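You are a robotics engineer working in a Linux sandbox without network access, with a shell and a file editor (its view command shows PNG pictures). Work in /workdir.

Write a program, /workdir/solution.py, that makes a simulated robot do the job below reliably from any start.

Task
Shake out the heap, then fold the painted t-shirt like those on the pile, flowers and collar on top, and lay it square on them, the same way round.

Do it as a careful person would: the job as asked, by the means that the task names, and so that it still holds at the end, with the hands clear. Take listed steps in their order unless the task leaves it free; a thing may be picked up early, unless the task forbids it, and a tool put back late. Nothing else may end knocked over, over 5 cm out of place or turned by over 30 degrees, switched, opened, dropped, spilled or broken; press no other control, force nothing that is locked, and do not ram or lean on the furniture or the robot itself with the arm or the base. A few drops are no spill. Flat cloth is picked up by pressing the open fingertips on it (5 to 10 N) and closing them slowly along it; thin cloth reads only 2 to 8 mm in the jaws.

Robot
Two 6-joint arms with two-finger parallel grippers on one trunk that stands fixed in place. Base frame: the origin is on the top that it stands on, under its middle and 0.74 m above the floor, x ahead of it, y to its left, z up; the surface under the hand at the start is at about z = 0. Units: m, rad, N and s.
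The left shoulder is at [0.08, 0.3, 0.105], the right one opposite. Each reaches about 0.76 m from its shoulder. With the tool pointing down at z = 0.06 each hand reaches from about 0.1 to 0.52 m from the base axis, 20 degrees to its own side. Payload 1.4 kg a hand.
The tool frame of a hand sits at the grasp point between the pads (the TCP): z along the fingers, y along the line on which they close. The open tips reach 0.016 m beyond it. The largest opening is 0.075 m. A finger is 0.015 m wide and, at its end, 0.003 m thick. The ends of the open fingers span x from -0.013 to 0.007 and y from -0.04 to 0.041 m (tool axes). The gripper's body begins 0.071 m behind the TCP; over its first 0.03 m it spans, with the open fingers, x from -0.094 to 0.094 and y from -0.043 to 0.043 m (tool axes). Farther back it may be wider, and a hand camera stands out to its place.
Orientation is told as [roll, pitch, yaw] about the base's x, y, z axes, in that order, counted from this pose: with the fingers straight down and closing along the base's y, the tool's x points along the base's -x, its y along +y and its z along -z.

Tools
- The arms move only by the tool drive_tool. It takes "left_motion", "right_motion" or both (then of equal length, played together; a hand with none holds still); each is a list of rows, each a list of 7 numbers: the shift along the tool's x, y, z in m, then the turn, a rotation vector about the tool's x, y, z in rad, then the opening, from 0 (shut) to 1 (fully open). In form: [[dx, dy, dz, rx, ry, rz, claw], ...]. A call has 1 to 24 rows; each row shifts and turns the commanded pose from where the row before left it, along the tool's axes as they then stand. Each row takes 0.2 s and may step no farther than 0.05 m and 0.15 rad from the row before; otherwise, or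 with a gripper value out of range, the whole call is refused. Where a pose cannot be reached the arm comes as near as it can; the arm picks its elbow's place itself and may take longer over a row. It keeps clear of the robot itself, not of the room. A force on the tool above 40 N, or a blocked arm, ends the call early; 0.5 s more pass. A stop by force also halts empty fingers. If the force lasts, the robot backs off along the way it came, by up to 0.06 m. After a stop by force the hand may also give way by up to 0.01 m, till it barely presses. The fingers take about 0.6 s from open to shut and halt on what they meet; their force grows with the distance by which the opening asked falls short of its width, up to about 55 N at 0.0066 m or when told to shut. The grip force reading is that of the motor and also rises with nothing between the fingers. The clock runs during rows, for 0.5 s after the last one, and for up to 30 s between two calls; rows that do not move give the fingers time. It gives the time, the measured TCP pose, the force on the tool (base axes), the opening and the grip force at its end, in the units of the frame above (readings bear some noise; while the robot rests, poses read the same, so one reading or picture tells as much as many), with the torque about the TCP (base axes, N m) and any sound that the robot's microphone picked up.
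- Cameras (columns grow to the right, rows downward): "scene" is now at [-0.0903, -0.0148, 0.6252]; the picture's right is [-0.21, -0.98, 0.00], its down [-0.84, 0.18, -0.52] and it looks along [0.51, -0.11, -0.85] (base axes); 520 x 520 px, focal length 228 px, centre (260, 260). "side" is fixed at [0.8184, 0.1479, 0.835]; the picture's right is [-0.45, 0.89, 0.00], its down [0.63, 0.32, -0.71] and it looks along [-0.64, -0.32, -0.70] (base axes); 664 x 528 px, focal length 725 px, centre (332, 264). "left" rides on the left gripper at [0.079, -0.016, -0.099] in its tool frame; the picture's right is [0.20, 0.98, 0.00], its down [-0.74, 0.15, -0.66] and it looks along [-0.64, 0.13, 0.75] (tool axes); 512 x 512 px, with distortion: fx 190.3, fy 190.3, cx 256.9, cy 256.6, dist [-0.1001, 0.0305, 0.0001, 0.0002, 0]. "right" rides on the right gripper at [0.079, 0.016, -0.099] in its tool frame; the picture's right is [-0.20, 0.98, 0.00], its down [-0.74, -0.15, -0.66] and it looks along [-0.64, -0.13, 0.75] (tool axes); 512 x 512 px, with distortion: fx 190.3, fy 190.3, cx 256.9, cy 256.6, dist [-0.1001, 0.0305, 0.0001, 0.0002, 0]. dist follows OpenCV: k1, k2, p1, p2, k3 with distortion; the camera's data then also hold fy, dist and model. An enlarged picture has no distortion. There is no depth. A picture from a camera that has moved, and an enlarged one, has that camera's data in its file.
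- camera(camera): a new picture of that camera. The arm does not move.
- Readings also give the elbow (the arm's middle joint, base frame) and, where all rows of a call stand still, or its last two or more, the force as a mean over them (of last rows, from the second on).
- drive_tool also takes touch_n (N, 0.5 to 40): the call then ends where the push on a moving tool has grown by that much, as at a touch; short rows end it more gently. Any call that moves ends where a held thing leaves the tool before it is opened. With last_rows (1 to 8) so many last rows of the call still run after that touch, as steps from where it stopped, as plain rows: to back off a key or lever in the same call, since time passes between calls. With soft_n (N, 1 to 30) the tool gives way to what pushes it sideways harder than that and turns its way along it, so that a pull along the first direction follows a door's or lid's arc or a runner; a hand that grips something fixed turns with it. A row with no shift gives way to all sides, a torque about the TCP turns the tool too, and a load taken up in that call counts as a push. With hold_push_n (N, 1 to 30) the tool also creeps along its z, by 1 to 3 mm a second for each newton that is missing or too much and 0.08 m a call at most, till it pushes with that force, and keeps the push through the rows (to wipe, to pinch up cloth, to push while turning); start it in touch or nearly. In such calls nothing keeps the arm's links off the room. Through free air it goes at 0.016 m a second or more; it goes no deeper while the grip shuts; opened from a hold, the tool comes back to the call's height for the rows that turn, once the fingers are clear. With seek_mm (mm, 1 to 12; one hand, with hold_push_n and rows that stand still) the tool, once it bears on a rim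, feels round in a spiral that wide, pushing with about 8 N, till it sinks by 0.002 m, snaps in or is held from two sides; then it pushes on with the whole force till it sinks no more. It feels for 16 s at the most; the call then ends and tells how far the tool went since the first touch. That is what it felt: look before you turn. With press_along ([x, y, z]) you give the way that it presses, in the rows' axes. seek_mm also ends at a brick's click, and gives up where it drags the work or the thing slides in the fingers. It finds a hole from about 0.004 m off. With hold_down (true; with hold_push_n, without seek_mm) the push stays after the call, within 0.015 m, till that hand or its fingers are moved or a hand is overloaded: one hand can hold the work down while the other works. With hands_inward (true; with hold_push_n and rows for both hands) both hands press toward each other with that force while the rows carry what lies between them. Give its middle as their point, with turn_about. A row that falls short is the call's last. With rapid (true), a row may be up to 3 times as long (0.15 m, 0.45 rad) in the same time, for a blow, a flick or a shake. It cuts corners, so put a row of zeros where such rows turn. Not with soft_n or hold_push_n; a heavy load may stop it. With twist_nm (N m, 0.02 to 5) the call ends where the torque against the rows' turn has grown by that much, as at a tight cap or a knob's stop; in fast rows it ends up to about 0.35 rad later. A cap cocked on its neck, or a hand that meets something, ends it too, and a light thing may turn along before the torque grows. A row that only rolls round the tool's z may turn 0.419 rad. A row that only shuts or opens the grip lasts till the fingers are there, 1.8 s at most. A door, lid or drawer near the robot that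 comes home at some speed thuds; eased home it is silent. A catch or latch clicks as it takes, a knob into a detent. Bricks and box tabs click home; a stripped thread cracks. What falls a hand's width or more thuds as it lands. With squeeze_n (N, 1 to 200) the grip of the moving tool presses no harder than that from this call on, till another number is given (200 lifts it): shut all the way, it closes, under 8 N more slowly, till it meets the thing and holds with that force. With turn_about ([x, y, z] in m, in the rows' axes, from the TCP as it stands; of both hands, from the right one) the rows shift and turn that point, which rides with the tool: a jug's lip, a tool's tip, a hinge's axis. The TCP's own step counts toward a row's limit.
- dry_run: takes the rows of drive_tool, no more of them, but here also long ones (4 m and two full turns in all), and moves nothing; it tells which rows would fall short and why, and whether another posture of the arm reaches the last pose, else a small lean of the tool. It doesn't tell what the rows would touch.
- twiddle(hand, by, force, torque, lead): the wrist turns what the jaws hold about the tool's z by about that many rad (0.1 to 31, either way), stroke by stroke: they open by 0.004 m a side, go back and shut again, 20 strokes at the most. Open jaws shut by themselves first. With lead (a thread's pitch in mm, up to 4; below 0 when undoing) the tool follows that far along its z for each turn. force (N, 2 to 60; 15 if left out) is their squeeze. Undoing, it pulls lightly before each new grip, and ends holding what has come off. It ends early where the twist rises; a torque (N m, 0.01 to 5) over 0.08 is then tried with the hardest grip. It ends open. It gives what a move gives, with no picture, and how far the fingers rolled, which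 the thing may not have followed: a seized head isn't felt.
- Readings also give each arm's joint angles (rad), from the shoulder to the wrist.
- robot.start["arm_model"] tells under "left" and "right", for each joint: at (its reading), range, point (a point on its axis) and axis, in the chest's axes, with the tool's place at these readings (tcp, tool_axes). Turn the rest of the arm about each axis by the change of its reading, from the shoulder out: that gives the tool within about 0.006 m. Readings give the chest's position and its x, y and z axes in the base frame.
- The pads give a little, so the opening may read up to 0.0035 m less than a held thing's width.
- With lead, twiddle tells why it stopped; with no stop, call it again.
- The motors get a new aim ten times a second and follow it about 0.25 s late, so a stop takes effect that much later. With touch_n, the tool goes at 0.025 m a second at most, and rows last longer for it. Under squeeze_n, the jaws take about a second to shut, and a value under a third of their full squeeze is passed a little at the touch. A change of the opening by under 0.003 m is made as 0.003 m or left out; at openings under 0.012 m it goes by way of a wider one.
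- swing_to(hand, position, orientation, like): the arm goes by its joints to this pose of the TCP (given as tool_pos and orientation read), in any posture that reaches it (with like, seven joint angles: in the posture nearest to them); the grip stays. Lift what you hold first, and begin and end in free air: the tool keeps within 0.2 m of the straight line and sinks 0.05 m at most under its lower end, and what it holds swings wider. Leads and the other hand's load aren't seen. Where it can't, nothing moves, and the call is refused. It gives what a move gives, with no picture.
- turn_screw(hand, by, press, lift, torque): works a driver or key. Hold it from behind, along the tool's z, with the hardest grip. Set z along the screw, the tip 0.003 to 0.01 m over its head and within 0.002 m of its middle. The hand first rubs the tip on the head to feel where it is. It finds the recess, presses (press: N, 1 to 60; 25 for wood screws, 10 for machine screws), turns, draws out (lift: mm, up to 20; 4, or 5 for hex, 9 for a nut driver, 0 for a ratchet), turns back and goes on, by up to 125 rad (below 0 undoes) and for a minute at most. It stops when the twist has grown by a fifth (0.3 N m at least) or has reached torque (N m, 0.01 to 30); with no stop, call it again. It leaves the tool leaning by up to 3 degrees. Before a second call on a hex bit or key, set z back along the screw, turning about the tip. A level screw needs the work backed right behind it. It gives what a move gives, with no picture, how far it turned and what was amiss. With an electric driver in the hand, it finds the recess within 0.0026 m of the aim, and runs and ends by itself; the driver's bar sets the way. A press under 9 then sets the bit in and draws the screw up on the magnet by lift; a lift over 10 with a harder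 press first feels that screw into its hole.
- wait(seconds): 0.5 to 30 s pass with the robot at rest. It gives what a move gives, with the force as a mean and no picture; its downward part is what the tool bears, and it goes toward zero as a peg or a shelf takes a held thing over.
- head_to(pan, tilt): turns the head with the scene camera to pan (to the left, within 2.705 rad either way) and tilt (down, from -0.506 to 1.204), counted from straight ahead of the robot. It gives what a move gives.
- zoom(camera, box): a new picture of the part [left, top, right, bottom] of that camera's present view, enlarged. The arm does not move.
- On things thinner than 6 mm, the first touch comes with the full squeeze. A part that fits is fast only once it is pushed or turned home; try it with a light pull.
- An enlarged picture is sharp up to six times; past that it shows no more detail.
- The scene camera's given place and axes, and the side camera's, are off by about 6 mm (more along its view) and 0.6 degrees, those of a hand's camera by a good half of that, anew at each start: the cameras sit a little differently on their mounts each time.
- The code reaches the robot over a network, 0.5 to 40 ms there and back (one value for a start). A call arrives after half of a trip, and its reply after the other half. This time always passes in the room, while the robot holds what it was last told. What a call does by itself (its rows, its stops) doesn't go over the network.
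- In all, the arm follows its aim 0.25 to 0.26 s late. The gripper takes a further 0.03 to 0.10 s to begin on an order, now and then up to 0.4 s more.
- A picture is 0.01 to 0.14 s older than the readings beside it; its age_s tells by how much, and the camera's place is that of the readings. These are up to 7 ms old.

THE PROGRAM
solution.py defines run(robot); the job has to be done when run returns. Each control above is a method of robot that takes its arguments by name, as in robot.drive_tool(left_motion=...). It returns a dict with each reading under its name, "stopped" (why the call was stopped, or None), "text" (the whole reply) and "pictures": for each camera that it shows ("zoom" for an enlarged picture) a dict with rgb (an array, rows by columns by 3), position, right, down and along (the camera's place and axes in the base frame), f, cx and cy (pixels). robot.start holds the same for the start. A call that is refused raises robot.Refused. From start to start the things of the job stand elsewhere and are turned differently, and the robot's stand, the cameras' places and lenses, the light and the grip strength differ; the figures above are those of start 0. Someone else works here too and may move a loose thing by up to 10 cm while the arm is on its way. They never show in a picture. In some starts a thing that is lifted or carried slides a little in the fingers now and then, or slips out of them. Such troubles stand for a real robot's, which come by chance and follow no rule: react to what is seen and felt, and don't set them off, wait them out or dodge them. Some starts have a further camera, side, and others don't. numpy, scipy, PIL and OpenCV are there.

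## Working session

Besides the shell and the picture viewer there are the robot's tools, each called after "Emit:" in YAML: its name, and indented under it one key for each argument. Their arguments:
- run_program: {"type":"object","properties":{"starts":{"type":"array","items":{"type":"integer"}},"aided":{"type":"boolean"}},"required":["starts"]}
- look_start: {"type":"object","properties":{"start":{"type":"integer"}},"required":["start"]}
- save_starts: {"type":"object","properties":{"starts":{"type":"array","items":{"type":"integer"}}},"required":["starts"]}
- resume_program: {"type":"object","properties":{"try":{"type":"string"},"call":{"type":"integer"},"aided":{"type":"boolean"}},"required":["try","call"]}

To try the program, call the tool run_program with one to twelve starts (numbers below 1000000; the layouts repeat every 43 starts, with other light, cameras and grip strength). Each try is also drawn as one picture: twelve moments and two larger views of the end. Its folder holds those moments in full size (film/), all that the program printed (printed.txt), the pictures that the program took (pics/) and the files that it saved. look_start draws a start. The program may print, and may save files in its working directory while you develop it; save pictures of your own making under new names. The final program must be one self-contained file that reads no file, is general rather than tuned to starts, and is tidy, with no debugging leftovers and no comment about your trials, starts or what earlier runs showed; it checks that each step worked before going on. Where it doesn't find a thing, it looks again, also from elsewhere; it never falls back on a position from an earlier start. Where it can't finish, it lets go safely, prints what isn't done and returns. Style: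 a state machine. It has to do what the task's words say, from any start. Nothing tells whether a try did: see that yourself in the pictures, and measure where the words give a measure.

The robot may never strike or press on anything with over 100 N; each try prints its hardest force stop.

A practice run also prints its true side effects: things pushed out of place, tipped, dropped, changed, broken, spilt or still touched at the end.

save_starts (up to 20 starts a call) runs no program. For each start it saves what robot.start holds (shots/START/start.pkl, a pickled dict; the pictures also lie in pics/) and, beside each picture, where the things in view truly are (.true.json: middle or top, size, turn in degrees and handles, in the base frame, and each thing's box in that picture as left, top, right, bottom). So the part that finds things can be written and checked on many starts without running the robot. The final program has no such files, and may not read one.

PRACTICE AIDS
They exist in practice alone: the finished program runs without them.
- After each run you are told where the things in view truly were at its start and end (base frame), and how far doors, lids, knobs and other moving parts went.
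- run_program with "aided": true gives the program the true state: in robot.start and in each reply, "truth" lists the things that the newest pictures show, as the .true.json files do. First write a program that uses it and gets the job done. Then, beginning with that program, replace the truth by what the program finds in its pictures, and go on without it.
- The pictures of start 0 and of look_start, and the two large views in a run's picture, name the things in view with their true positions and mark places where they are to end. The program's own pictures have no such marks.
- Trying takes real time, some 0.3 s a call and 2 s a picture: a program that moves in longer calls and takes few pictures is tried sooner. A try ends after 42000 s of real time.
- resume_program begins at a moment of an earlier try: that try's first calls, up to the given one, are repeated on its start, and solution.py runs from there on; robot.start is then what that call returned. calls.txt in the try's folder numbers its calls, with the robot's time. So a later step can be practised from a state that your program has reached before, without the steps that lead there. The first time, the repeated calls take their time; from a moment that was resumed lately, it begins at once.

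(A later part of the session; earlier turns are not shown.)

```bash
cd /workdir/dev; cat p4.py
```

```text
# ---------------------------------------------------------- handling cloth

Grip = namedtuple("Grip", "point axes")
Route = namedtuple("Route", "cost side poses heights ends_on_pile")


class Sight:
    """The shirt in one view: its cells, its outline, the part of that which is clear of hidden places, and its tips."""

    def __init__(self, view, mask, hidden):
        self.view, self.grid, self.mask, self.hidden = view, view.grid, mask, hidden
        self.middle = self.grid.xy[mask].mean(0)
        self.rim = self.grid.outline(mask)
        self.edge = self.rim[self.grid.sample(self.grid.depth(hidden), self.rim) < -0.005]
        disc = np.mgrid[-1:1.01:0.2, -1:1.01:0.2].reshape(2, -1).T
        disc = disc[norm(disc) < 1.01] * 0.04
        covered = self.grid.sample(mask, self.rim[:, None] + disc)
        share = ndimage.uniform_filter1d(covered.mean(1), 5, mode="wrap")
        peaks = np.flatnonzero((share == ndimage.minimum_filter1d(share, 25, mode="wrap")) & (share < 0.43))
        self.corners = []
        for i in peaks[np.argsort(share[peaks])]:
            if all(norm(self.rim[i] - corner[0]) > 0.015 for corner in self.corners):
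                self.corners.append((self.rim[i], unit(covered[i] @ disc), share[i]))


class Box:
    """The rectangle round a folded shirt: its frame, whose y points to the collar, its half sizes, and how well the shirt keeps to it."""

    def __init__(self, rim, collar):
        angle, low, high = self.bounds(rim, collar)
        self.frame, self.collar = Site(spun((low + high) / 2, angle), angle), across(heading(angle))
        self.width, self.length = (high - low) / 2
        self.fill = cv2.contourArea(rim.astype(np.float32)) / np.prod(high - low)
        self.bulge = np.abs(self.frame.own(rim)[:, 0]).max() - self.width

    @staticmethod
    def bounds(rim, collar):
        angle = bearing(collar) - np.pi / 2
        for _ in range(3):
            x, y = spun(rim, -angle).T
            levels = np.linspace(*np.percentile(y, [25, 80]), 12)
            middles = [(near.min() + near.max()) / 2 for near in (x[np.abs(y - level) < 0.006] for level in levels)]
            angle -= np.arctan(np.polyfit(levels, middles, 1)[0])
        return angle, *np.percentile(spun(rim, -angle), [4, 96], axis=0)

    def fits(self):
        return 0.165 < 2 * self.width < 0.21 and 0.39 < 2 * self.length < 0.46 and self.fill > 0.85 and self.bulge < 0.02


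class Packet(Box):
    """The rectangle round the shirt once it is folded in half, set by its fold, since the collar's end may lie loose."""

    @staticmethod
    def bounds(rim, collar):
        angle = bearing(collar) - np.pi / 2
        for reach in (0.05, 0.03, 0.02):
            x, y = spun(rim, -angle).T
            left, right = np.percentile(x[y < y.min() + 0.09], [12, 88])
            central = np.abs(x - (left + right) / 2) < 0.06
            fold = central & (y < np.percentile(y[central], 15) + reach)
            turned, angle = angle, angle + np.arctan(np.polyfit(x[fold], y[fold], 1)[0])
        return turned, np.array([left, np.median(y[fold])]), np.array([right, np.percentile(y, 96)])

    def fits(self):
        return 0.16 < 2 * self.width < 0.215 and 0.19 < 2 * self.length < 0.275 and self.fill > 0.75 and self.bulge < 0.035


class Site:
    """A place and direction on the table at which a move, told in its own frame, is made."""

    def __init__(self, origin, angle):
        self.origin, self.angle = origin, np.asarray(angle)

    def __call__(self, points):
        points = np.asarray(points, float)
        if self.angle.ndim:
            points = points[..., None, :]
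        return at(self.origin + spun(points[..., :2], self.angle), points[..., 2])

    def own(self, points):
        return spun(points[..., :2] - self.origin, -self.angle)

    def ways(self, ways):
        return {hand: self(way) for hand, way in ways.items()}


class Haul:
    """Ways for both hands to draw the folded shirt by its fold over the table and up onto the pile.

    A pose is the shirt's middle and its angle; side tells which side of it the left hand holds.
    """
    CORNERS = np.array([(x, y, 0) for x in (-0.09, 0.09) for y in (-0.115, 0.0, 0.105)])
    # The way up: the distance left to go, the fingertips' height, the share left of a sideways offset, overshot to draw
    # the tail in line, and the height that is added to let a tail that lags far to one side swing under the hands.
    CLIMB = np.array([(0.28, 0.1, 1, 0.07), (0.2, 0.115, 0.25, 0.065), (0.12, 0.135, -0.2, 0.035), (0.034, 0.125, -0.15, 0.005),
                      (0.011, 0.093, 0, 0), (0.0, 0.065, 0, 0)])
    STOPS = np.mgrid[0.15:0.66:0.035, -0.5:0.4:0.035, -np.pi:3.1:np.pi / 12].reshape(3, -1).T
    REGRIP = 4.0

    def __init__(self, bench):
        self.bench, pile = bench, bench.pile
        offsets = np.linspace(-0.16, 0.16, 17)
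        middles = Site(pile.middle, pile.angle)(np.stack(np.broadcast_arrays(offsets * self.CLIMB[:, 2:3], self.CLIMB[:, :1], 0), -1))
        climbs = at(middles[..., :2], pile.angle)
        strains = np.minimum(*[self.strain(climbs[0], side) for side in (1, -1)])
        self.climb = climbs[:, (strains + 0.5 * self.cramped(climbs[0]) + 30 * np.abs(offsets)).argmin()]

    @staticmethod
    def lag(poses):
        """How far to the side the shirt's tail ends if it follows the poses like a trailer."""
        frames = Site(poses[:, :2], poses[:, 2])
        heads, tail = frames([0, -0.1, 0]), frames([0, 0.03, 0])[0]
        for head in np.vstack(np.linspace(heads[:-1], heads[1:], 8, axis=1)):
            tail = head + (tail - head) / max(norm(tail - head) / 0.13, 1)
        return abs((tail - head)[:2] @ heading(poses[-1, 2]))

    @staticmethod
    def unwound(poses, side):
        """The poses with the angles that they are reached at without crossing the arms."""
        return at(poses, side * np.pi / 2 + wrap(poses[..., 2] - side * np.pi / 2))

    @staticmethod
    def tips(hand, points):
        """Where fingertips must be to hold cloth at points: far out they point outward, and there their reach ends."""
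        outward = points[..., :2] - BASE[hand]
        short = np.interp(norm(outward), [0.5, 0.72, 0.791, 0.991], [0.0, 0.014, 0.014, 0.214])
        return points - at(outward * (short / norm(outward))[..., None], 0)

    def strain(self, poses, side, z=0.04):
        """How hard it is for the arms to hold the shirt in poses."""
        site = Site(poses[:, :2], poses[:, 2])
        points = {hand: site([0.07 * side * SIDE[hand], -0.1, z]) for hand in HANDS}
        line = self.unwound(poses, side)[:, 2] - side * np.pi / 2
        crossed = sum((SIDE[hand] * (bearing(point[:, :2] - BASE[hand]) - line) - 1.35).clip(0) for hand, point in points.items())
        return 8 * crossed ** 2 + sum(self.bench.reach.cost(hand, self.tips(hand, point)) for hand, point in points.items())

    def cramped(self, poses):
        return self.bench.unfit(Site(poses[:, :2], poses[:, 2])(self.CORNERS)).sum(0)

    def costs(self, starts, ends, side):
        """How bad it is to go straight between poses; the shirt follows best forward, less well sideways and not backward."""
        poses = np.linspace(*np.broadcast_arrays(self.unwound(starts, side), self.unwound(ends, side)), 6)
        steps = np.diff(poses, axis=0)
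        aside, back = np.moveaxis(spun(steps[..., :2], -poses[1:, :, 2] + steps[..., 2] / 2), -1, 0)
        sliding = 2 * np.abs(aside - 0.06 * steps[..., 2]) + 0.5 * np.abs(back) + 30 * back.clip(0) + 0.6 * np.abs(steps[..., 2])
        later = poses[1:].reshape(-1, 3)
        return sliding.sum(0) + 0.5 * (self.strain(later, side) + self.cramped(later)).reshape(5, -1).max(0)

    def onward(self, poses, side):
        """How bad it is to go straight from poses to the pile and up on it."""
        return self.costs(poses, self.climb[0], side) + 0.5 * self.strain(self.climb[2:], side, 0.12).max()

    def trouble(self, poses):
        return np.minimum(self.onward(poses, 1), self.onward(poses, -1)).clip(None, 2 * self.REGRIP)

    def routes(self, pose, pinching):
        """Routes from a pose, the best first, given each side's cost to pinch."""
        firsts = {side: 0.4 * pinching[side] + self.costs(pose, self.STOPS, side) for side in (1, -1)}
        seconds = {side: self.onward(self.STOPS, side) for side in (1, -1)}
        regrip = {side: self.REGRIP + self.strain(self.STOPS, side, 0.0) for side in (1, -1)}
        options = [(side, side == then, firsts[side] + seconds[then] + (side != then) * regrip[then]) for side in (1, -1) for then in (1, -1)]
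        for _ in range(9):
            side, onto, costs = min(options, key=lambda option: option[2].min())
            stop, cost = self.STOPS[costs.argmin()], costs.min()
            costs += 2 * (norm((self.STOPS - stop) * [1, 1, 0.15]) < 0.08) + 0.7
            marks = self.unwound(np.array([pose, stop, self.climb[0]][:2 + onto]), side)
            poses = np.vstack([np.linspace(here, there, 2 + int(norm((there - here) * [1, 1, 0.2]) / 0.11))[1:] for here, there in zip(marks, marks[1:])])
            heights = np.full(len(poses), 0.025)
            if onto:
                poses = np.vstack([poses, self.unwound(self.climb, side)[1:]])
                climb = self.CLIMB[:, 1] + self.CLIMB[:, 3] * np.interp(self.lag(np.vstack([pose, poses])), [0.025, 0.04], [0, 1])
                heights = np.r_[np.linspace(climb[0], self.CLIMB[0, 1], len(heights))[::-1], climb[1:]]
            yield Route(cost, side, np.vstack([marks[0], poses]), np.r_[0.025, heights], onto)


class Bench:
    """The robot at its table: what it sees, and the moves that it makes with cloth."""
    PRESS, JAW = 7.0, 0.04
    # The way of a fold: its share and height as parts of the whole shift, then a share of the last stroke and a rise.
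    ARCH = np.array([(0, 0, 0, 0), (0.1, 0.16, 0, 0), (0.3, 0.33, 0, 0), (0.5, 0.32, 0, 0), (0.7, 0.18, 0, 0), (0.87, 0.06, 0, 0),
                     (1, 0, 0, 0), (1, 0, 0.6, 0.002), (1, 0, 1, 0.05)])

    def __init__(self, robot):
        self.eye = Eye(robot)
        self.room, self.grid = self.eye.room, self.eye.GRID
        self.arms = Arms(robot, self.eye)
        self.reach = Reach(self.room)
        self.pile = self.gauge = None
        self.holding, self.botched = set(), []

    def look(self):
        """Find the shirt on the table; its outline cannot be told where it lies against the pile or hangs over the edge."""
        view = self.eye.view()
        self.pile.follow(view)
        inside, pile = self.room.inside(self.grid.xy), self.pile.mask(self.grid)
        parts = blobs(morph(view.cloth & (inside > -0.15) & ~pile, cv2.MORPH_OPEN, 2), 1500)
        if not parts:
            raise Setback("the shirt is not to be seen")
        overlap = self.grid.fill(hull(self.grid.outline(parts[0]))) & pile & view.cloth
        return Sight(view, blobs(parts[0] | overlap, 1)[0], pile | (np.abs(inside + 0.04) < 0.04))

    def grips(self, *choices, slack=1.1):
        """Poses to pinch in and their cost, the best first; a choice gives each hand a point and a way of closing."""
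        found = []
        for spots in choices:
            options = {hand: (self.arms.aim(hand)[0][None], self.arms.aim(hand)[1][None], np.zeros(1), np.ones(1)) for hand in HANDS}
            for hand, (point, closing) in spots.items():
                axes, costs = self.arms.pinch_options(hand, point, closing, slack)
                costs += 100 * (self.room.inside(point) < 0.02) + 100 * (self.pile.distance(point) < 0.025 and point[2] < self.pile.HEIGHT)
                costs += sum(1.5 * ((axes * old[hand].axes).sum((1, 2)) > 2.7) for old in self.botched if hand in old and norm(old[hand].point - point) < 0.03)
                options[hand] = np.array([point, point + 0.04 * UP]), axes, costs, axes[:, :2, 1] @ closing > 0
            left, right = options["left"], options["right"]
            gaps = apart((left[0][:, None, None], left[1][:, None]), (right[0][:, None, None], right[1])).min(0)
            costs = left[2][:, None] + right[2] + 1200 * (0.026 - gaps).clip(0) + 12 * (0.05 - gaps).clip(0)
            flips = 2 * left[3][:, None] + right[3]
            for flip in np.unique(flips):
                best = np.unravel_index(np.where(flips == flip, costs, np.inf).argmin(), costs.shape)
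                found.append(({hand: Grip(spots[hand][0], options[hand][1][i]) for hand, i in zip(HANDS, best) if hand in spots}, costs[best]))
        return sorted(found, key=lambda each: each[1])

    @staticmethod
    def either_way(*spots):
        return [dict(zip(HANDS, order)) for order in (spots, spots[::-1])]

    def best_course(self, choices, course):
        """Of the ways to pinch, the one that best allows the course to follow: the cost, the grips and the course's goals."""
        plans = []
        for grips, cost in choices:
            if cost < min(choices[0][1] + 5, 14):
                goals, more = self.arms.attitudes(*course(grips))
                lifted = leg(**{hand: (grip.point + 0.025 * UP, grip.axes, None) for hand, grip in grips.items()})
                fault = self.arms.plan([lifted, *through(goals)], 1)[2]
                plans += [(cost + 0.25 * more + 300 * fault, grips, goals)] * int(fault < 0.014)
        if not plans:
            raise Setback("the hands have no room for the next move")
        return min(plans, key=lambda plan: plan[0])

    def rough_costs(self, spots, slack):
        """Roughly what it costs to pinch with both hands, for many pairs of points and ways of closing."""
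        (left, costs), (right, more) = (self.arms.pinch_options(hand, *spots[hand], slack, True) for hand in HANDS)
        gaps = apart((spots["left"][0][:, None, None], left[:, :, None]), (spots["right"][0][:, None, None], right[:, None]))
        return (costs[:, :, None] + more[:, None] + 600 * (0.03 - gaps).clip(0)).min((1, 2))

    def pinch(self, grips, least=0.001):
        """Press the open fingertips on the cloth, close them slowly along it, lift a little and check how much they hold."""
        arms = self.arms
        self.botched.append(grips)
        arms.travel(**{hand: (point + 0.055 * UP, axes, self.JAW) for hand, (point, axes) in grips.items()})
        aims = {hand: (point + at(point - arms.pose(hand)[0], 0), axes) for hand, (point, axes) in grips.items()}

        def above(height):
            return {hand: (point + height * UP, axes, None) for hand, (point, axes) in aims.items()}

        def pressed(share, jaw=None):
            return {hand: (*arms.pressing(hand, *aim, share * self.PRESS), jaw) for hand, aim in aims.items()}

        self.holding |= set(grips)
        arms.press(leg(0.02, **above(0.006)), leg(rows=3, **pressed(0.9)))
        try:
            arms.press(leg(rows=7, **pressed(1.15, 0.0)), leg(rows=2, **pressed(1.0)))
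        except Setback:
            arms.press(leg(rows=3, **pressed(1.0, 0.0)))
        arms.press(leg(0.02, **above(0.025)))
        self.check_hold(least)
        self.botched.clear()

    def check_hold(self, least=0.001):
        if any(self.arms.width(hand) < least for hand in self.holding):
            raise Setback("a hand holds too little cloth")

    def release(self, *hands, rise=0.06):
        """Let go, and draw the fingers back and up."""
        def each(back, slant=0, jaw=None):
            aims = {hand: self.arms.aim(hand) for hand in hands}
            return {hand: (point + 0.003 * UP + back * unit(0.6 * UP - slant * axes[:, 2]), None, jaw) for hand, (point, axes) in aims.items()}

        self.arms.move_best([leg(rows=4, **each(0, jaw=0.03)), leg(0.03, **each(share * rise, slant))]
                            for share, slant in ((1, 1), (1, 0), (0.5, 1), (0.5, 0), (0, 0)))
        self.holding -= set(hands)

    def unfit(self, xy):
        """How bad a place on the table is for cloth to lie."""
        xy = xy[..., :2]
        feet = np.minimum(np.minimum(norm(xy - BASE["left"]), norm(xy - BASE["right"])), norm(xy)) - 0.06
        walls = self.room.from_walls(xy)
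        room = np.array([self.pile.distance(xy) - 0.01, feet, self.room.inside(xy), walls - 0.03, xy[..., 0] - 0.04])
        return (30 * (-room).clip(0) + 2 * (0.04 - room).clip(0, 0.04)).sum(0)

    def sites(self, ways, cloth, angles, later, trouble):
        """Sites at which the hands can follow their ways, the cloth finds room and later points are in reach."""
        x, y, angle = (a.ravel() for a in np.meshgrid(np.arange(0.12, 0.56, 0.015), np.arange(-0.33, 0.34, 0.015), angles))
        origin, costs = np.c_[x, y], 0.5 * np.hypot(x - 0.3, y)

        def reaching(site, points):
            return sum(np.min([self.reach.cost(hand, site(each)) for hand in HANDS if key != OTHER[hand]], 0).max(0)
                       for key, each in points.items())

        def cramped(site):
            spots = [site(point) for each in later.values() for point in each]
            return sum(150 * (0.04 - np.minimum(self.pile.distance(spot), self.room.inside(spot) + 0.01)).clip(0) for spot in spots)

        def crowded(site):
            points = {hand: site(ways[hand]) if hand in ways else self.arms.aim(hand)[0] for hand in HANDS}
            return 50 * crowding(*[(point, self.holding_axes(hand, point)) for hand, point in points.items()]).max(0)

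        for term, keep in ((lambda site: reaching(site, {hand: way[[0, -1]] for hand, way in ways.items()}), 12000),
                           (lambda site: reaching(site, ways) + 2.5 * reaching(site, later) + cramped(site) + self.unfit(site(cloth)).sum(0), 1200),
                           (trouble, 400), (crowded, 400)):
            for part in np.array_split(np.arange(len(costs)), 24):
                costs[part] += term(Site(origin[part], angle[part]))
            best = np.argsort(costs)[:keep]
            origin, angle, costs = origin[best], angle[best], costs[best]
        penalties = np.zeros(len(costs))
        for _ in range(10):
            best = (costs + penalties).argmin()
            yield Site(origin[best], angle[best]), costs[best]
            penalties += 0.5 * (norm(origin - origin[best]) + 0.2 * np.abs(angle - angle[best]) < 0.035)
            penalties[best] = np.inf

    def site(self, ways, cloth, angles, later, trouble=lambda site: 0):
        """The best of the sites whose ways the arms can really take, and its cost."""
        tried = []
        for site, cost in self.sites(ways, np.array(cloth), np.radians(angles), later, trouble):
            extra = np.interp(self.arms.plan(self.along(site.ways(ways)), 1)[2], [0, 0.005, 0.105], [0, 1, 200])
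            tried.append((site, cost + extra))
            if extra < 0.3:
                break
        return min(tried, key=lambda each: each[1])

    @staticmethod
    def holding_axes(hand, point):
        """Axes for hanging cloth, the fingers pointing the more outward the higher and farther they are."""
        tilt = np.minimum(2.4 * point[..., 2] + 3 * (norm(point[..., :2] - BASE[hand]) - 0.48).clip(0), 1.3)
        return tool_axes(hand, point, tilt[..., None] * [1, 0, 0])

    def along(self, ways, step=0.06):
        """Legs that take held cloth through each hand's points."""
        return [leg(step, **{hand: (point, self.holding_axes(hand, point), None) for hand, point in zip(ways, points)})
                for points in zip(*ways.values())]

    def hoist(self, ways):
        """Lift held cloth to the first points of the ways, straight or else by going up them backward."""
        heres = {hand: self.arms.aim(hand)[0] for hand in ways}
        last = len(next(iter(ways.values()))) - 1
        routes = []
        for join in dict.fromkeys((last // 2, 1, 0, last)):
            for rise in (0.12, 0.04):
                first = {hand: (at(here + 0.15 * (ways[hand][join] - here), here[2] + rise), None, None) for hand, here in heres.items()}
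                routes.append([leg(0.07, **first), *self.along({hand: way[join::-1] for hand, way in ways.items()}, 0.07)])
        self.arms.move_best(routes)
        self.check_hold()

    def shake(self, way, times):
        """Jerk the hanging cloth to and fro along a way."""
        aims = {hand: self.arms.aim(hand) for hand in self.holding}
        back, rest = ({hand: (*each, None) for hand, each in goals.items()} for goals in (aims, dict.fromkeys(aims, (None, None))))
        jerks = [{hand: (point + size * unit(way - drop * UP), axes, None) for hand, (point, axes) in aims.items()}
                 for size, drop in ((0.1, 0.2), (0.07, 0.5), (0.05, 1.0))]
        self.arms.move_best(through([jerk, back, rest], 0.14) * times for jerk in jerks)
        self.check_hold()

    def onto(self, poses, ways):
        """The ways, with a start put before them on which the hands swing round from their poses and rise where there is room."""
        left, right = (np.array([poses[hand][0], ways[hand][0]]) for hand in HANDS)
        angles = wrap(bearing(left - right) - np.pi / 2) + np.pi / 2
        shares, options = np.array([0.0, 0.25, 0.6]), []
        angle, span = (np.interp(shares, [0, 1], ends) for ends in (angles, norm(left - right)))
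        for power, early, out in np.mgrid[0.8:2.1:0.6, 0:0.31:0.3, 0:0.11:0.05].reshape(3, -1).T:
            middle = (left + right)[0] / 2 + np.outer(shares + early * (shares > 0), np.diff(left + right, axis=0) / 2) + np.outer(shares > 0, [out, 0, 0])
            start = {hand: at(middle[:, :2] + SIDE[hand] * span[:, None] / 2 * heading(angle), np.interp(shares ** power, [0, 1], ends[:, 2]))
                     for hand, ends in zip(HANDS, (left, right))}
            options.append((sum(self.reach.cost(hand, start[hand][1:] + nudge).sum() for hand in HANDS for nudge in ([0, 0, 0], [-0.03, 0, 0.02]))
                            + 0.1 * power + 0.2 * early + out, start))
        start = min(options, key=lambda option: option[0])[1]
        return {hand: np.vstack([start[hand], ways[hand]]) for hand in HANDS}

    def slung(self, poses, holds, ways):
        """The course from poses onto two ways and along them, with the cloth between the hands untwisted.

        A hold is the axes in which a hand has pinched, with the direction in which the cloth runs from there to the other hand.
        """
        ways = self.onto(poses, ways)
        edges = ways["left"] - ways["right"]
        edges /= norm(edges)[:, None]
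        wishes = {}
        for hand, (axes, run) in holds.items():
            fingers = Rotation.from_rotvec(-np.minimum(2.4 * ways[hand][:, 2:], 1.2) * edges).apply(-UP)
            held, hung = (np.stack([edge, down, np.cross(edge, down)], -1) for edge, down in ((at(run, 0), -UP), (-SIDE[hand] * edges, fingers)))
            wishes[hand] = np.concatenate([poses[hand][1][None], (hung @ held.T @ axes)[1:]])
        return ways, wishes

    @staticmethod
    def widened(goals, by):
        """The goals with the hands farther apart."""
        return [{hand: (point + by / 2 * unit(point - each[OTHER[hand]][0]), *rest) for hand, (point, *rest) in each.items()} for each in goals]

    def tauten(self, goal, most, step):
        """Draw the hands apart from a goal till the cloth between them is taut; gives how much farther than the goal's that is."""
        span, extra = norm(goal["left"][0] - goal["right"][0]), 0.0
        while True:
            self.arms.move(*through(self.widened([goal], extra), 0.05))
            self.check_hold()
            held_back = span + extra - norm(self.arms.pose("left")[0] - self.arms.pose("right")[0])
            if held_back > 0.014 or span + extra >= most:
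                return extra - 2 * max(held_back - 0.018, 0)
            extra = min(extra + step, most - span + 1e-6)

    @staticmethod
    def anchor(grip, way):
        """The point by which a grip holds the cloth that lies a certain way from it, once the fingers have gathered the rest."""
        return grip.point + at(way * (0.02 * abs(grip.axes[:2, 1] @ way) + 0.007 * abs(across(grip.axes[:2, 1]) @ way)), 0)

    def fold(self, choices, target, stroke, twist=0.0):
        """Pinch the cloth, carry the held points over and down to their targets, twisted outward, and stroke them open in letting go."""
        shares, heights, strokes, rises = self.ARCH.T[..., None]
        onward = unit(sum(target(grip.point) - grip.point for grip in choices[0][0].values())[:2])
        leaning = Rotation.from_rotvec(0.8 * shares * at(across(onward), 0)).as_matrix()

        def course(grips):
            shifts = {hand: target(self.anchor(grip, onward)) - grip.point for hand, grip in grips.items()}
            twists = {hand: twist * np.sign((grips[OTHER[hand]].point - grip.point)[:2] @ across(onward)) for hand, grip in grips.items()}
            ways = {hand: grips[hand].point + shares * shift + stroke * strokes * at(onward, 0) + (0.02 + heights * norm(shift) + rises) * UP
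                    for hand, shift in shifts.items()}
            return ({hand: self.pile.over(way) for hand, way in ways.items()},
                    {hand: leaning @ turn(2, twists[hand] * shares[:, 0]) @ grip.axes for hand, grip in grips.items()})

        _, grips, goals = self.best_course(choices, course)
        self.pinch(grips)
        self.arms.move(*through(goals[:-3]))
        self.arms.move_true(*through(goals[-3:-2]))
        self.check_hold()
        self.arms.move_true(leg(rows=3, **{hand: (point, axes, 0.03) for hand, (point, axes, _) in goals[-3].items()}), *through(goals[-2:], 0.02))
        self.holding = set()

    def put_down(self):
        """Lower whatever the hands hold toward the middle of the table and let it go."""
        arms = self.arms
        heres = {hand: arms.aim(hand)[0] for hand in self.holding}
        try:
            if any(here[2] > 0.12 and arms.width(hand) > 0.001 for hand, here in heres.items()):
                spots = {hand: np.array([0.28, 0.12 * SIDE[hand] * (len(heres) - 1), 0.1]) for hand in heres}
                arms.move_best([self.along({hand: [at(here + share * (spots[hand] - here), 0.1), spots[hand]]
                                            for hand, here in heres.items()}) for share in (0.9, 0.5, 0.0)])
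        finally:
            if heres:
                self.release(*heres, rise=0.04)
```

```bash
cd /workdir/dev; cat p3.py
```

```text
# ------------------------------------------------------------------ motion

def leg(step=0.048, rows=1, curved=False, **goals):
    """A stretch of way, straight or curved round the arm's foot.

    Each hand's goal is (point, axes, jaw), with None for no change.
    """
    return step, rows, curved, goals


def through(goals, step=0.035):
    return [leg(step, **each) for each in goals]


class Arms:
    """Both arms, commanded by where their fingertips are to be."""

    def __init__(self, robot, eye):
        self.robot, self.room = robot, eye.room
        self.reply = robot.start
        self.error = {hand: np.zeros(9) for hand in HANDS}
        self.sent = {hand: self.reading(hand) for hand in HANDS}
        self.wish = {hand: self.sent[hand][1] for hand in HANDS}
        self.jaw = {hand: OPENING for hand in HANDS}
        self.rests, self.balks = {}, 0
        self.dice = np.random.default_rng(0)

    def find_rest(self, hand, eye, cloth):
        """A pose in which the arm hides the least of the table, and none of these points, from the scene camera."""
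        swing, radius, z = np.mgrid[-1.3:0.65:0.1, 0.22:0.58:0.04, 0.1:0.17:0.06].reshape(3, -1)
        points = at(BASE[hand] + radius[:, None] * heading(-SIDE[hand] * swing), z)
        axes = tool_axes(hand, points, np.outer(2 * z + 3 * (radius - 0.38).clip(0), [1, 0, 0]))
        balls = forward(hand, inverse(hand, points, axes))[2]
        table = at(np.mgrid[0.1:0.72:0.04, -0.4:0.45:0.04].reshape(2, -1).T, 0)
        table = table[self.room.inside(table) > 0]
        hidden = [(eye.uncovered(table, each, BALLS) < 0.02).mean() + 2 * (eye.uncovered(cloth, each, BALLS) < 0.04).mean() for each in balls]
        costs = (hidden + 10 * self.room.fault(hand, points, axes) + 2 * (0.035 - self.room.clearance(balls)).clip(0)
                 + 0.03 * norm(points - self.sent[hand][0]))
        self.rests[hand] = points[costs.argmin()], axes[costs.argmin()]

    def reading(self, hand):
        roll, pitch, yaw = self.reply[hand + "_orientation"]
        axes = turn(2, yaw) @ turn(1, pitch) @ turn(0, roll) @ DOWN
        return np.array(self.reply[hand + "_tool_pos"]) + axes @ TIP, axes

    @staticmethod
    def corrected(hand, pose, error):
        """The true pose behind a reading, given offsets of the joints and a shift."""
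        tip, axes, _ = forward(hand, inverse(hand, *pose) + error[:6])
        return tip + error[6:], axes

    def uncorrected(self, hand, point, axes):
        error = self.error[hand]
        return forward(hand, inverse(hand, point - error[6:], axes) - error[:6])[:2]

    def pose(self, hand):
        return self.corrected(hand, self.reading(hand), self.error[hand])

    def aim(self, hand):
        return self.corrected(hand, self.sent[hand], self.error[hand])

    def balls(self, hand):
        return forward(hand, inverse(hand, *self.pose(hand)))[2]

    def width(self, hand):
        return self.reply[hand + "_grip_width"]

    def trace(self, legs):
        """Each hand's way in small steps of point, attitude and jaw; its last wish for axes; where the legs end."""
        ways = {}
        for hand in HANDS:
            point, axes = self.aim(hand)
            ways[hand] = [np.r_[point, attitude(hand, point, axes), self.jaw[hand]]]
        wishes, marks = dict(self.wish), [0]
        for _, _, curved, goals in legs:
            ends = {hand: way[-1].copy() for hand, way in ways.items()}
            for hand, (point, wish, jaw) in goals.items():
                end = ends[hand]
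                end[:3], end[6] = end[:3] if point is None else point, end[6] if jaw is None else jaw
                if point is not None or wish is not None:
                    wishes[hand] = wishes[hand] if wish is None else wish
                    angles = attitude(hand, end[:3], wishes[hand])
                    if wish is None:
                        angles[2] = end[5] + wrap(angles[2] - end[5])
                    end[3:6] = self.room.lean(hand, end[:3], angles)[0]
            count = 1 + int(max(max(norm((ends[hand] - way[-1])[:3]) / 0.02, norm((ends[hand] - way[-1])[3:6]) / 0.12)
                                for hand, way in ways.items()))
            for hand, way in ways.items():
                steps = np.linspace(way[-1], ends[hand], count + 1)
                if curved:
                    outward = steps[[0, -1], :2] - BASE[hand]
                    swing, radius = np.linspace(*np.c_[bearing(outward), norm(outward)], count + 1).T
                    steps[:, :2] = BASE[hand] + radius[:, None] * heading(swing)
                way.extend(steps[1:])
            marks.append(marks[-1] + count)
        return {hand: np.array(way) for hand, way in ways.items()}, wishes, marks

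    def plan(self, legs, unchecked=0):
        """The poses of each moving hand row by row, the last wishes for axes, and the worst fault on the way."""
        ways, wishes, marks = self.trace(legs)
        moving = [hand for hand in HANDS if any(hand in each[-1] for each in legs)]
        for hand in moving:
            ways[hand][:, 3:6] = self.room.lean_along(hand, ways[hand][:, :3], ways[hand][:, 3:6])
        poses = {hand: (way[:, :3], tool_axes(hand, way[:, :3], way[:, 3:6])) for hand, way in ways.items()}
        faults = [self.room.fault(hand, *poses[hand]) for hand in moving] + [crowding(poses["left"], poses["right"])]
        shifts = np.max([norm(np.diff(points, axis=0)) for points, _ in poses.values()], 0)
        turns = np.max([Rotation.from_matrix(axes[:-1].swapaxes(1, 2) @ axes[1:]).magnitude() for _, axes in poses.values()], 0)
        grace = (1.3 - np.r_[0, np.cumsum(shifts)] / 0.2).clip(0, 1)
        fault = max((each - each[0] * grace)[marks[unchecked]:].max() for each in faults)
        stations, careful = [], 0.6 * ndimage.minimum_filter1d(apart(poses["left"], poses["right"]), 7)[1:].clip(0.04)
        for (step, count, _, _), first, last in zip(legs, marks, marks[1:]):
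            steps = np.minimum(step, careful + 2 * (careful - 0.04).clip(0))
            times = np.maximum(np.maximum(shifts / steps, turns / np.where(steps > 0.05, 0.3, 0.14))[first:last], 1e-6)
            times = np.r_[0, np.cumsum(times)]
            count = max(count, int(np.ceil(times[-1] - 0.03)))
            stations += list(np.interp(np.linspace(0, times[-1], count + 1)[1:], times, np.arange(first, last + 1)))
        rows = {hand: np.array([np.interp(stations, np.arange(len(column)), column) for column in ways[hand].T]).T for hand in moving}
        return ({hand: [(row[:3], tool_axes(hand, row[:3], row[3:6]), row[6]) for row in rows[hand]] for hand in moving},
                wishes, fault)

    def rows(self, ways, most_shift, most_turn):
        """Relative rows for drive_tool; a step that is too long is cut up."""
        rows = {hand: [] for hand in ways}
        last = {hand: (self.sent[hand][0] - self.sent[hand][1] @ TIP, self.sent[hand][1]) for hand in ways}
        for poses in zip(*ways.values()):
            goals = {hand: (point - axes @ TIP, axes, jaw) for hand, (point, axes, jaw) in zip(ways, poses)}
            parts = int(max(max(norm(goals[hand][0] - last[hand][0]) / most_shift,
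                                norm(rotvec(last[hand][1], goals[hand][1])) / most_turn) for hand in ways)) + 1
            for hand, (point, axes, jaw) in goals.items():
                shift, spin = (point - last[hand][0]) / parts, rotvec(last[hand][1], axes) / parts
                frame = last[hand][1]
                for _ in range(parts):
                    rows[hand].append([float(v) for v in (*(frame.T @ shift), *spin, np.clip(jaw / OPENING, 0, 1))])
                    frame = frame @ Rotation.from_rotvec(spin).as_matrix()
                last[hand] = point, axes
        return rows

    def move(self, *legs):
        self.move_best([legs])

    def press(self, *legs):
        """Play legs whose goals lie beyond what the hands touch."""
        self.play(*self.plan(legs)[:2], False)

    def move_best(self, routes):
        legs, ways, wishes = self.choose(routes)
        self.play(ways, wishes, any(each[0] > 0.05 for each in legs))

    def choose(self, routes):
        """The first clear one of the routes, else the best if it is nearly clear, with its plan."""
        plans = []
        for legs in routes:
            plans.append((legs, *self.plan(legs)))
            if plans[-1][3] < 0.004:
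                break
        *best, fault = min(plans, key=lambda plan: plan[3])
        if fault > 0.014:
            raise Setback("the arms have no clear way")
        return best

    def move_true(self, *legs):
        """Play legs with the hands' lag made up for, if there is room for that."""
        self.move_best([self.made_up(legs), legs])

    def play(self, ways, wishes, rapid):
        ways = {hand: [(*self.uncorrected(hand, point, axes), jaw) for point, axes, jaw in way]
                for hand, way in ways.items()}
        rows = self.rows(ways, *((0.149, 0.449) if rapid else (0.0499, 0.149)))
        self.wish = wishes
        options = {"rapid": True} if rapid else {}
        for first in range(0, max(map(len, rows.values())), 24):
            part = {hand + "_motion": rows[hand][first:first + 24] for hand in rows}
            self.reply = self.robot.drive_tool(**part, **options)
            stopped = self.reply["stopped"]
            trouble = stopped or ("hand out of reach" in self.reply["text"] and "a hand fell short")
            if trouble:
                for hand in ways:
                    self.jaw[hand] = part[hand + "_motion"][-1][6] * OPENING
                    self.settle(hand, not stopped)
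                raise Setback(trouble)
        for hand, way in ways.items():
            self.sent[hand], self.jaw[hand] = way[-1][:2], way[-1][2]

    def settle(self, hand, anew):
        """Take the measured pose for the commanded one, as it is after a stop or else once it is sent anew."""
        self.sent[hand] = self.reading(hand)
        if anew:
            with suppress(self.robot.Refused):
                self.reply = self.robot.swing_to(hand=hand, position=self.reply[hand + "_tool_pos"], like=self.reply[hand + "_joint angles"],
                                                 orientation=self.reply[hand + "_orientation"])

    @staticmethod
    def pressing(hand, point, axes, force):
        """The pose to send a hand to, so that its soft joints press straight down at a point with a force."""
        q = inverse(hand, point, axes)
        levers = (forward(hand, q[..., None, :] + 0.01 * np.eye(6))[0] - forward(hand, q[..., None, :])[0])[..., 2] / 0.01
        tip, axes, _ = forward(hand, q - force * levers / STIFFNESS)
        return tip - 0.004 * UP, axes

    def pinch_options(self, hand, point, closing, slack, rough=False):
        """The best axes for level fingertips that close near a direction, and their costs."""
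        yaw, tilt = np.radians(np.mgrid[-180:180:20, -39:40:13] if rough else np.mgrid[-180:180:10, -48:49:6]).reshape(2, -1)
        point, closing = point[..., None, :], closing[..., None, :]
        axes = turn(2, bearing(closing) - np.pi / 2 + yaw) @ turn(1, tilt) @ DOWN
        faults = self.room.fault(hand, point, axes) * (1 + rough)
        if not rough:
            faults += self.room.fault(hand, *self.pressing(hand, point, axes, 8.0)) + self.room.fault(hand, point + 0.055 * UP, axes)
        roll = attitude(hand, point, axes)[..., 2]
        costs = 1000 * faults + (np.sin(yaw) / slack) ** 4 + 2 * tilt ** 2 + 12 * tilt ** 4 + 0.1 * roll ** 2 + 100 * (np.abs(roll) > 1.85)
        best = np.argsort(costs)[..., :12 if rough else 90]
        return np.take_along_axis(axes, best[..., None, None], -3), np.take_along_axis(costs, best, -1)

    def attitudes(self, ways, wishes):
        """Goals that take both hands on from their first poses, turned as nearly as room allows to the wished axes; their cost."""
        grid = np.mgrid[-0.6:1.81:0.15, -0.9:0.91:0.3, -1.8:1.81:0.45].reshape(3, -1).T
        stages = []
        for i in range(len(ways["left"])):
            options, edge = [], unit(ways["left"][i] - ways["right"][i])
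            for hand in HANDS:
                point, wish = ways[hand][i], wishes[hand][i]
                angles = np.vstack([attitude(hand, point, wish), grid])
                axes = tool_axes(hand, point, angles)
                balls = forward(hand, inverse(hand, point, axes))[2]
                costs = 300 * self.room.fault(hand, point, axes) + 2 * (1 - axes @ (edge @ wish) @ edge) + 0.7 * (1 - axes[:, :, 2] @ wish[:, 2])
                best = np.argsort(costs)[:150] if stages else [0]
                options.append((angles[best], costs[best], balls[best, 4:]))
            angles, costs, balls = zip(*options)
            gaps = cdist(balls[0].reshape(-1, 3), balls[1].reshape(-1, 3)).reshape(balls[0].shape[:2] * 2) - BERTHS[4:, None, None] - BERTHS[4:]
            total = costs[0][:, None] + costs[1] + 400 * (0.03 - gaps.min((1, 3))).clip(0)
            changes = [cdist(now, before, "sqeuclidean") for now, before in zip(angles, stages[-1][0] if stages else angles)]
            if stages:
                total += (((stages[-1][1] + changes[0][..., None]).min(1))[:, None] + changes[1]).min(2)
            stages.append((angles, total, changes))
        chosen, ahead = [], 0
        for angles, total, changes in reversed(stages):
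            picks = np.unravel_index((total + ahead).argmin(), total.shape)
            ahead = changes[0][picks[0]][:, None] + changes[1][picks[1]]
            chosen.insert(0, [each[pick] for each, pick in zip(angles, picks)])
        return self.polished(ways, wishes, np.array(chosen))

    def polished(self, ways, wishes, rough):
        """Goals with rough attitudes bettered, so that the arms keep clear between the marks too; their cost."""
        marks = np.arange(len(rough))
        blend = (1 - np.abs(np.arange(0.25, marks[-1] + 0.1, 0.25)[:, None] - marks)).clip(0)
        edges = ways["left"] - ways["right"]
        edges = (edges / norm(edges)[:, None])[..., None]

        def misfits(free):
            angles = np.concatenate([np.broadcast_to(rough[:1], (len(free), 1, 2, 3)), free.reshape(len(free), -1, 2, 3)], 1)
            parts, poses = [np.diff(angles, axis=1), 10 * (np.abs(angles[..., 1:]) - [1.25, 1.88]).clip(0)], []
            for i, hand in enumerate(HANDS):
                points = blend @ ways[hand]
                poses.append((points, tool_axes(hand, points, blend @ angles[:, :, i])))
                astray = tool_axes(hand, ways[hand], angles[:, :, i]) - wishes[hand]
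                parts += [150 * self.room.fault(hand, *poses[-1]), astray @ wishes[hand].swapaxes(1, 2) @ edges, 0.6 * astray[..., 2]]
            parts.append(200 * (0.03 - apart(*poses)).clip(0))
            return np.hstack([part.reshape(len(free), -1) for part in parts])

        def slopes(free):
            values = misfits(free + 0.01 * np.eye(len(free) + 1, len(free), -1))
            return (values[1:] - values[0]).T / 0.01

        fit = least_squares(lambda free: misfits(free[None])[0], rough[1:].ravel() + 0.003, slopes, max_nfev=25, ftol=1e-3)
        return [{hand: (ways[hand][i], tool_axes(hand, ways[hand][i], angles), None) for hand, angles in zip(HANDS, pair)}
                for i, pair in enumerate(fit.x.reshape(-1, 2, 3), 1)], 2 * fit.cost

    def made_up(self, legs):
        """The legs with their goals shifted by as much as the hands now trail together, and as each sags."""
        lags = {hand: np.clip(self.aim(hand)[0] - self.pose(hand)[0], -0.02, [0.02, 0.02, 0.03]) for hand in legs[0][-1]}
        trailing = np.mean(list(lags.values()), 0)
        return [(*pace, {hand: (point + at(trailing, lags[hand][2]), *rest) for hand, (point, *rest) in goals.items()}) for *pace, goals in legs]

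    def detour(self, goals):
        """Legs by which the hands get round each other and the room, if growing random trees from both ends finds any."""
        poses = [{hand: self.aim(hand) for hand in HANDS}, {hand: goals.get(hand, self.aim(hand))[:2] for hand in HANDS}]
        ends = np.array([[np.r_[point, self.room.lean(hand, point, attitude(hand, point, axes))[0]]
                          for hand, (point, axes) in each.items()] for each in poses])
        scale, moving = np.array([1.0, 1.0, 1.0, 0.2, 0.2, 0.12]), np.array([[hand in goals] for hand in HANDS])

        def faults(states):
            pair = [(each[:, :3], tool_axes(hand, each[:, :3], each[:, 3:])) for hand, each in zip(HANDS, states.swapaxes(0, 1))]
            floor = (ends[:, None, :, 2] + 0.4 * (norm(states[..., :2] - ends[:, None, :, :2]) - 0.03).clip(0)).min(0).clip(None, 0.07)
            return sum(map(self.room.fault, HANDS, *zip(*pair))) + crowding(*pair) + (floor - states[..., 2]).clip(0).sum(-1)

        def advance(here, there):
            states = np.linspace(here, there, 2 + int(norm((there - here) * scale).max() / 0.015))
            grace = (1.3 - norm((states - ends[:, None]) * scale).max(-1) / 0.15).clip(0, 1)
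            good = np.argmax(np.r_[faults(states) > 0.002 + end_faults @ grace, True])
            return states[good - 1 if good == len(states) else max(good - 2, 0)]

        def grow(tree, target):
            path = min(tree, key=lambda path: np.square((path[-1] - target) * scale).sum())
            tree.append([*path, advance(path[-1], target)])
            return tree[-1][-1]

        end_faults, trees, dice = faults(ends), [[[end]] for end in ends], self.dice
        for count in range(500):
            target = ends[0] + dice.uniform(-0.3, 1.3, (2, 1)).clip(0, 1) * (ends[1] - ends[0])
            target += moving * dice.uniform(0, 0.14, (2, 1)) * dice.normal(size=(2, 6)) / scale
            reached = grow(trees[count % 2], target)
            if np.allclose(grow(trees[1 - count % 2], reached), reached):
                path = trees[0][-1] + trees[1][-1][-2::-1]
                while len(path) > 1:
                    path = next((path[i:] for i in range(len(path) - 1, 1, -1) if np.allclose(advance(path[0], path[i]), path[i])), path[1:])
                    yield leg(0.06, **{hand: (state[:3], tool_axes(hand, state[:3], state[3:]), goals[hand][2])
                                       for hand, state in zip(HANDS, path[0]) if hand in goals})
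                return

    def travel(self, **goals):
        """Go through free air to goals, from above where there is room; a way that the robot has balked at is tried last."""
        ends = [point for hand in goals for point in (goals[hand][0], self.aim(hand)[0])]
        height = 0.12 if self.room.pile and self.room.pile.distance(ends).min() < 0.02 else 0.09
        lifts = {hand: (at(self.aim(hand)[0], height), None, None) for hand in goals if self.aim(hand)[0][2] < height - 0.02}
        overs = {hand: (at(point, max(height, point[2])), *rest) for hand, (point, *rest) in goals.items()}
        downs = {hand: goal for hand, goal in goals.items() if goal[0][2] < height}

        def route(turns):
            if not turns:
                return list(self.detour(goals))
            swings = [leg(0.08, curved=True, **{hand: overs[hand] for hand in hands if hand in overs}) for hands in turns]
            return [each for each in (leg(0.07, **lifts), *swings, leg(0.03, **downs)) if each[-1]]

        orders = [[HANDS], [HANDS[:1], HANDS[1:]], [HANDS[1:], HANDS[:1]]][:2 * len(goals) - 1] + [None] * 2
        first, self.balks = self.balks % len(orders), self.balks + 1
        self.move_best(filter(None, map(route, orders[first:] + orders[:first])))
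        self.balks = 0

    def park(self, *hands):
        """Take hands out of the scene camera's view of the table; where no way is found, the robot is left to find one."""
        goals = {hand: (*self.rests[hand], None) for hand in hands or HANDS if norm(self.aim(hand)[0] - self.rests[hand][0]) > 0.04}
        for hand in goals if self.balks >= 3 else ():
            with suppress(self.robot.Refused):
                self.reply = self.robot.swing_to(hand=hand, position=(goals[hand][0] + 0.04 * UP).tolist(),
                                                 orientation=Rotation.from_matrix(goals[hand][1] @ DOWN).as_euler("xyz").tolist())
                self.sent[hand] = self.reading(hand)
        if goals:
            self.travel(**goals)


def calibrate(arms, eye):
    """Show the fingertips over free spots of the table, touch them, and fit the arms' and the camera's errors."""
    grid, room = eye.GRID, eye.room
    sights, touches = [], []
    for hand in HANDS:
        options = []
        for xy in np.mgrid[0.16:0.6:0.035, -0.3:0.31:0.035].reshape(2, -1).T:
            point = at(xy, 0.04)
            angles, fault = room.lean(hand, point, np.zeros(3))
            if fault > 0 or abs(angles[0]) > 0.5 or room.inside(xy) < 0.05:
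                continue
            axes = tool_axes(hand, point, angles + np.outer([-0.9, -0.45, 0, 0.45, 0.9], UP))
            poses = {hand: (point, axes), OTHER[hand]: arms.aim(OTHER[hand])}
            faults = room.fault(hand, point, axes) + room.fault(hand, at(xy, 0), axes) + crowding(poses["left"], poses["right"])
            margins = [min(eye.uncovered(point, balls[:-2], BALLS[:-2] + 0.012), eye.uncovered(point, arms.balls(OTHER[hand]), BALLS))
                       for balls in forward(hand, inverse(hand, point, axes))[2]] - 100 * faults
            if margins.max() > 0.02:
                options.append((point, axes[margins.argmax()]))
        tried, wanted = [], len(sights) + 6
        while len(sights) < wanted and len(tried) < 9:
            free = -grid.depth(eye.view().cloth)
            options = [(point, axes) for point, axes in options if grid.sample(free, point) > 0.05]
            if not options:
                break
            apart = [min([norm(point - t) for t in tried], default=-norm(point - [0.3, 0, 0])) for point, _ in options]
            point, axes = options.pop(int(np.argmax(apart)))
            tried.append(point)
            try:
                arms.travel(**{hand: (point, axes, 0.0)})
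                pose = arms.reading(hand)
                picture = eye.close_up([pose[0] + 0.07 * at(heading(k * np.pi / 2), 0) for k in range(4)])
                pixel = find_fingertip(picture, pose[0], pose[1][:, 2])
                if pixel is not None:
                    sights.append((hand, pose, picture, pixel))
                arms.press(leg(0.008, **{hand: (*arms.pressing(hand, at(point, -0.004), axes, 4.0), None)}))
                touches.append((hand, arms.reading(hand)))
            except Setback:
                continue
        arms.park(hand)
    fit_errors(arms, eye, sights, touches)


def fit_errors(arms, eye, sights, touches):
    spread = np.array([0.01] * 3 + [0.006] * 3 + ([0.015, 0.015, 0.02, 0.04, 0.04, 0.03] + [0.003] * 3) * 2)

    def misfit(x):
        errors = dict(zip(HANDS, x[6:].reshape(2, 9)))
        gaps = [Arms.corrected(hand, pose, errors[hand])[0][2] for hand, pose in touches]
        for hand, pose, picture, pixel in sights:
            point, _ = Arms.corrected(hand, pose, errors[hand])
            gaps += list((project(picture, point, x[:6]) - pixel) * norm(point - picture["position"]) / picture["f"])
        return np.array(gaps) / 0.002

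    def soft(x):
        gaps = misfit(x * spread)
        return np.r_[gaps / (1 + (gaps / 2.5) ** 2) ** 0.35, x]

    x = least_squares(soft, np.zeros(24), max_nfev=12).x * spread
    eye.error = x[:6]
    arms.error = dict(zip(HANDS, x[6:].reshape(2, 9)))
```

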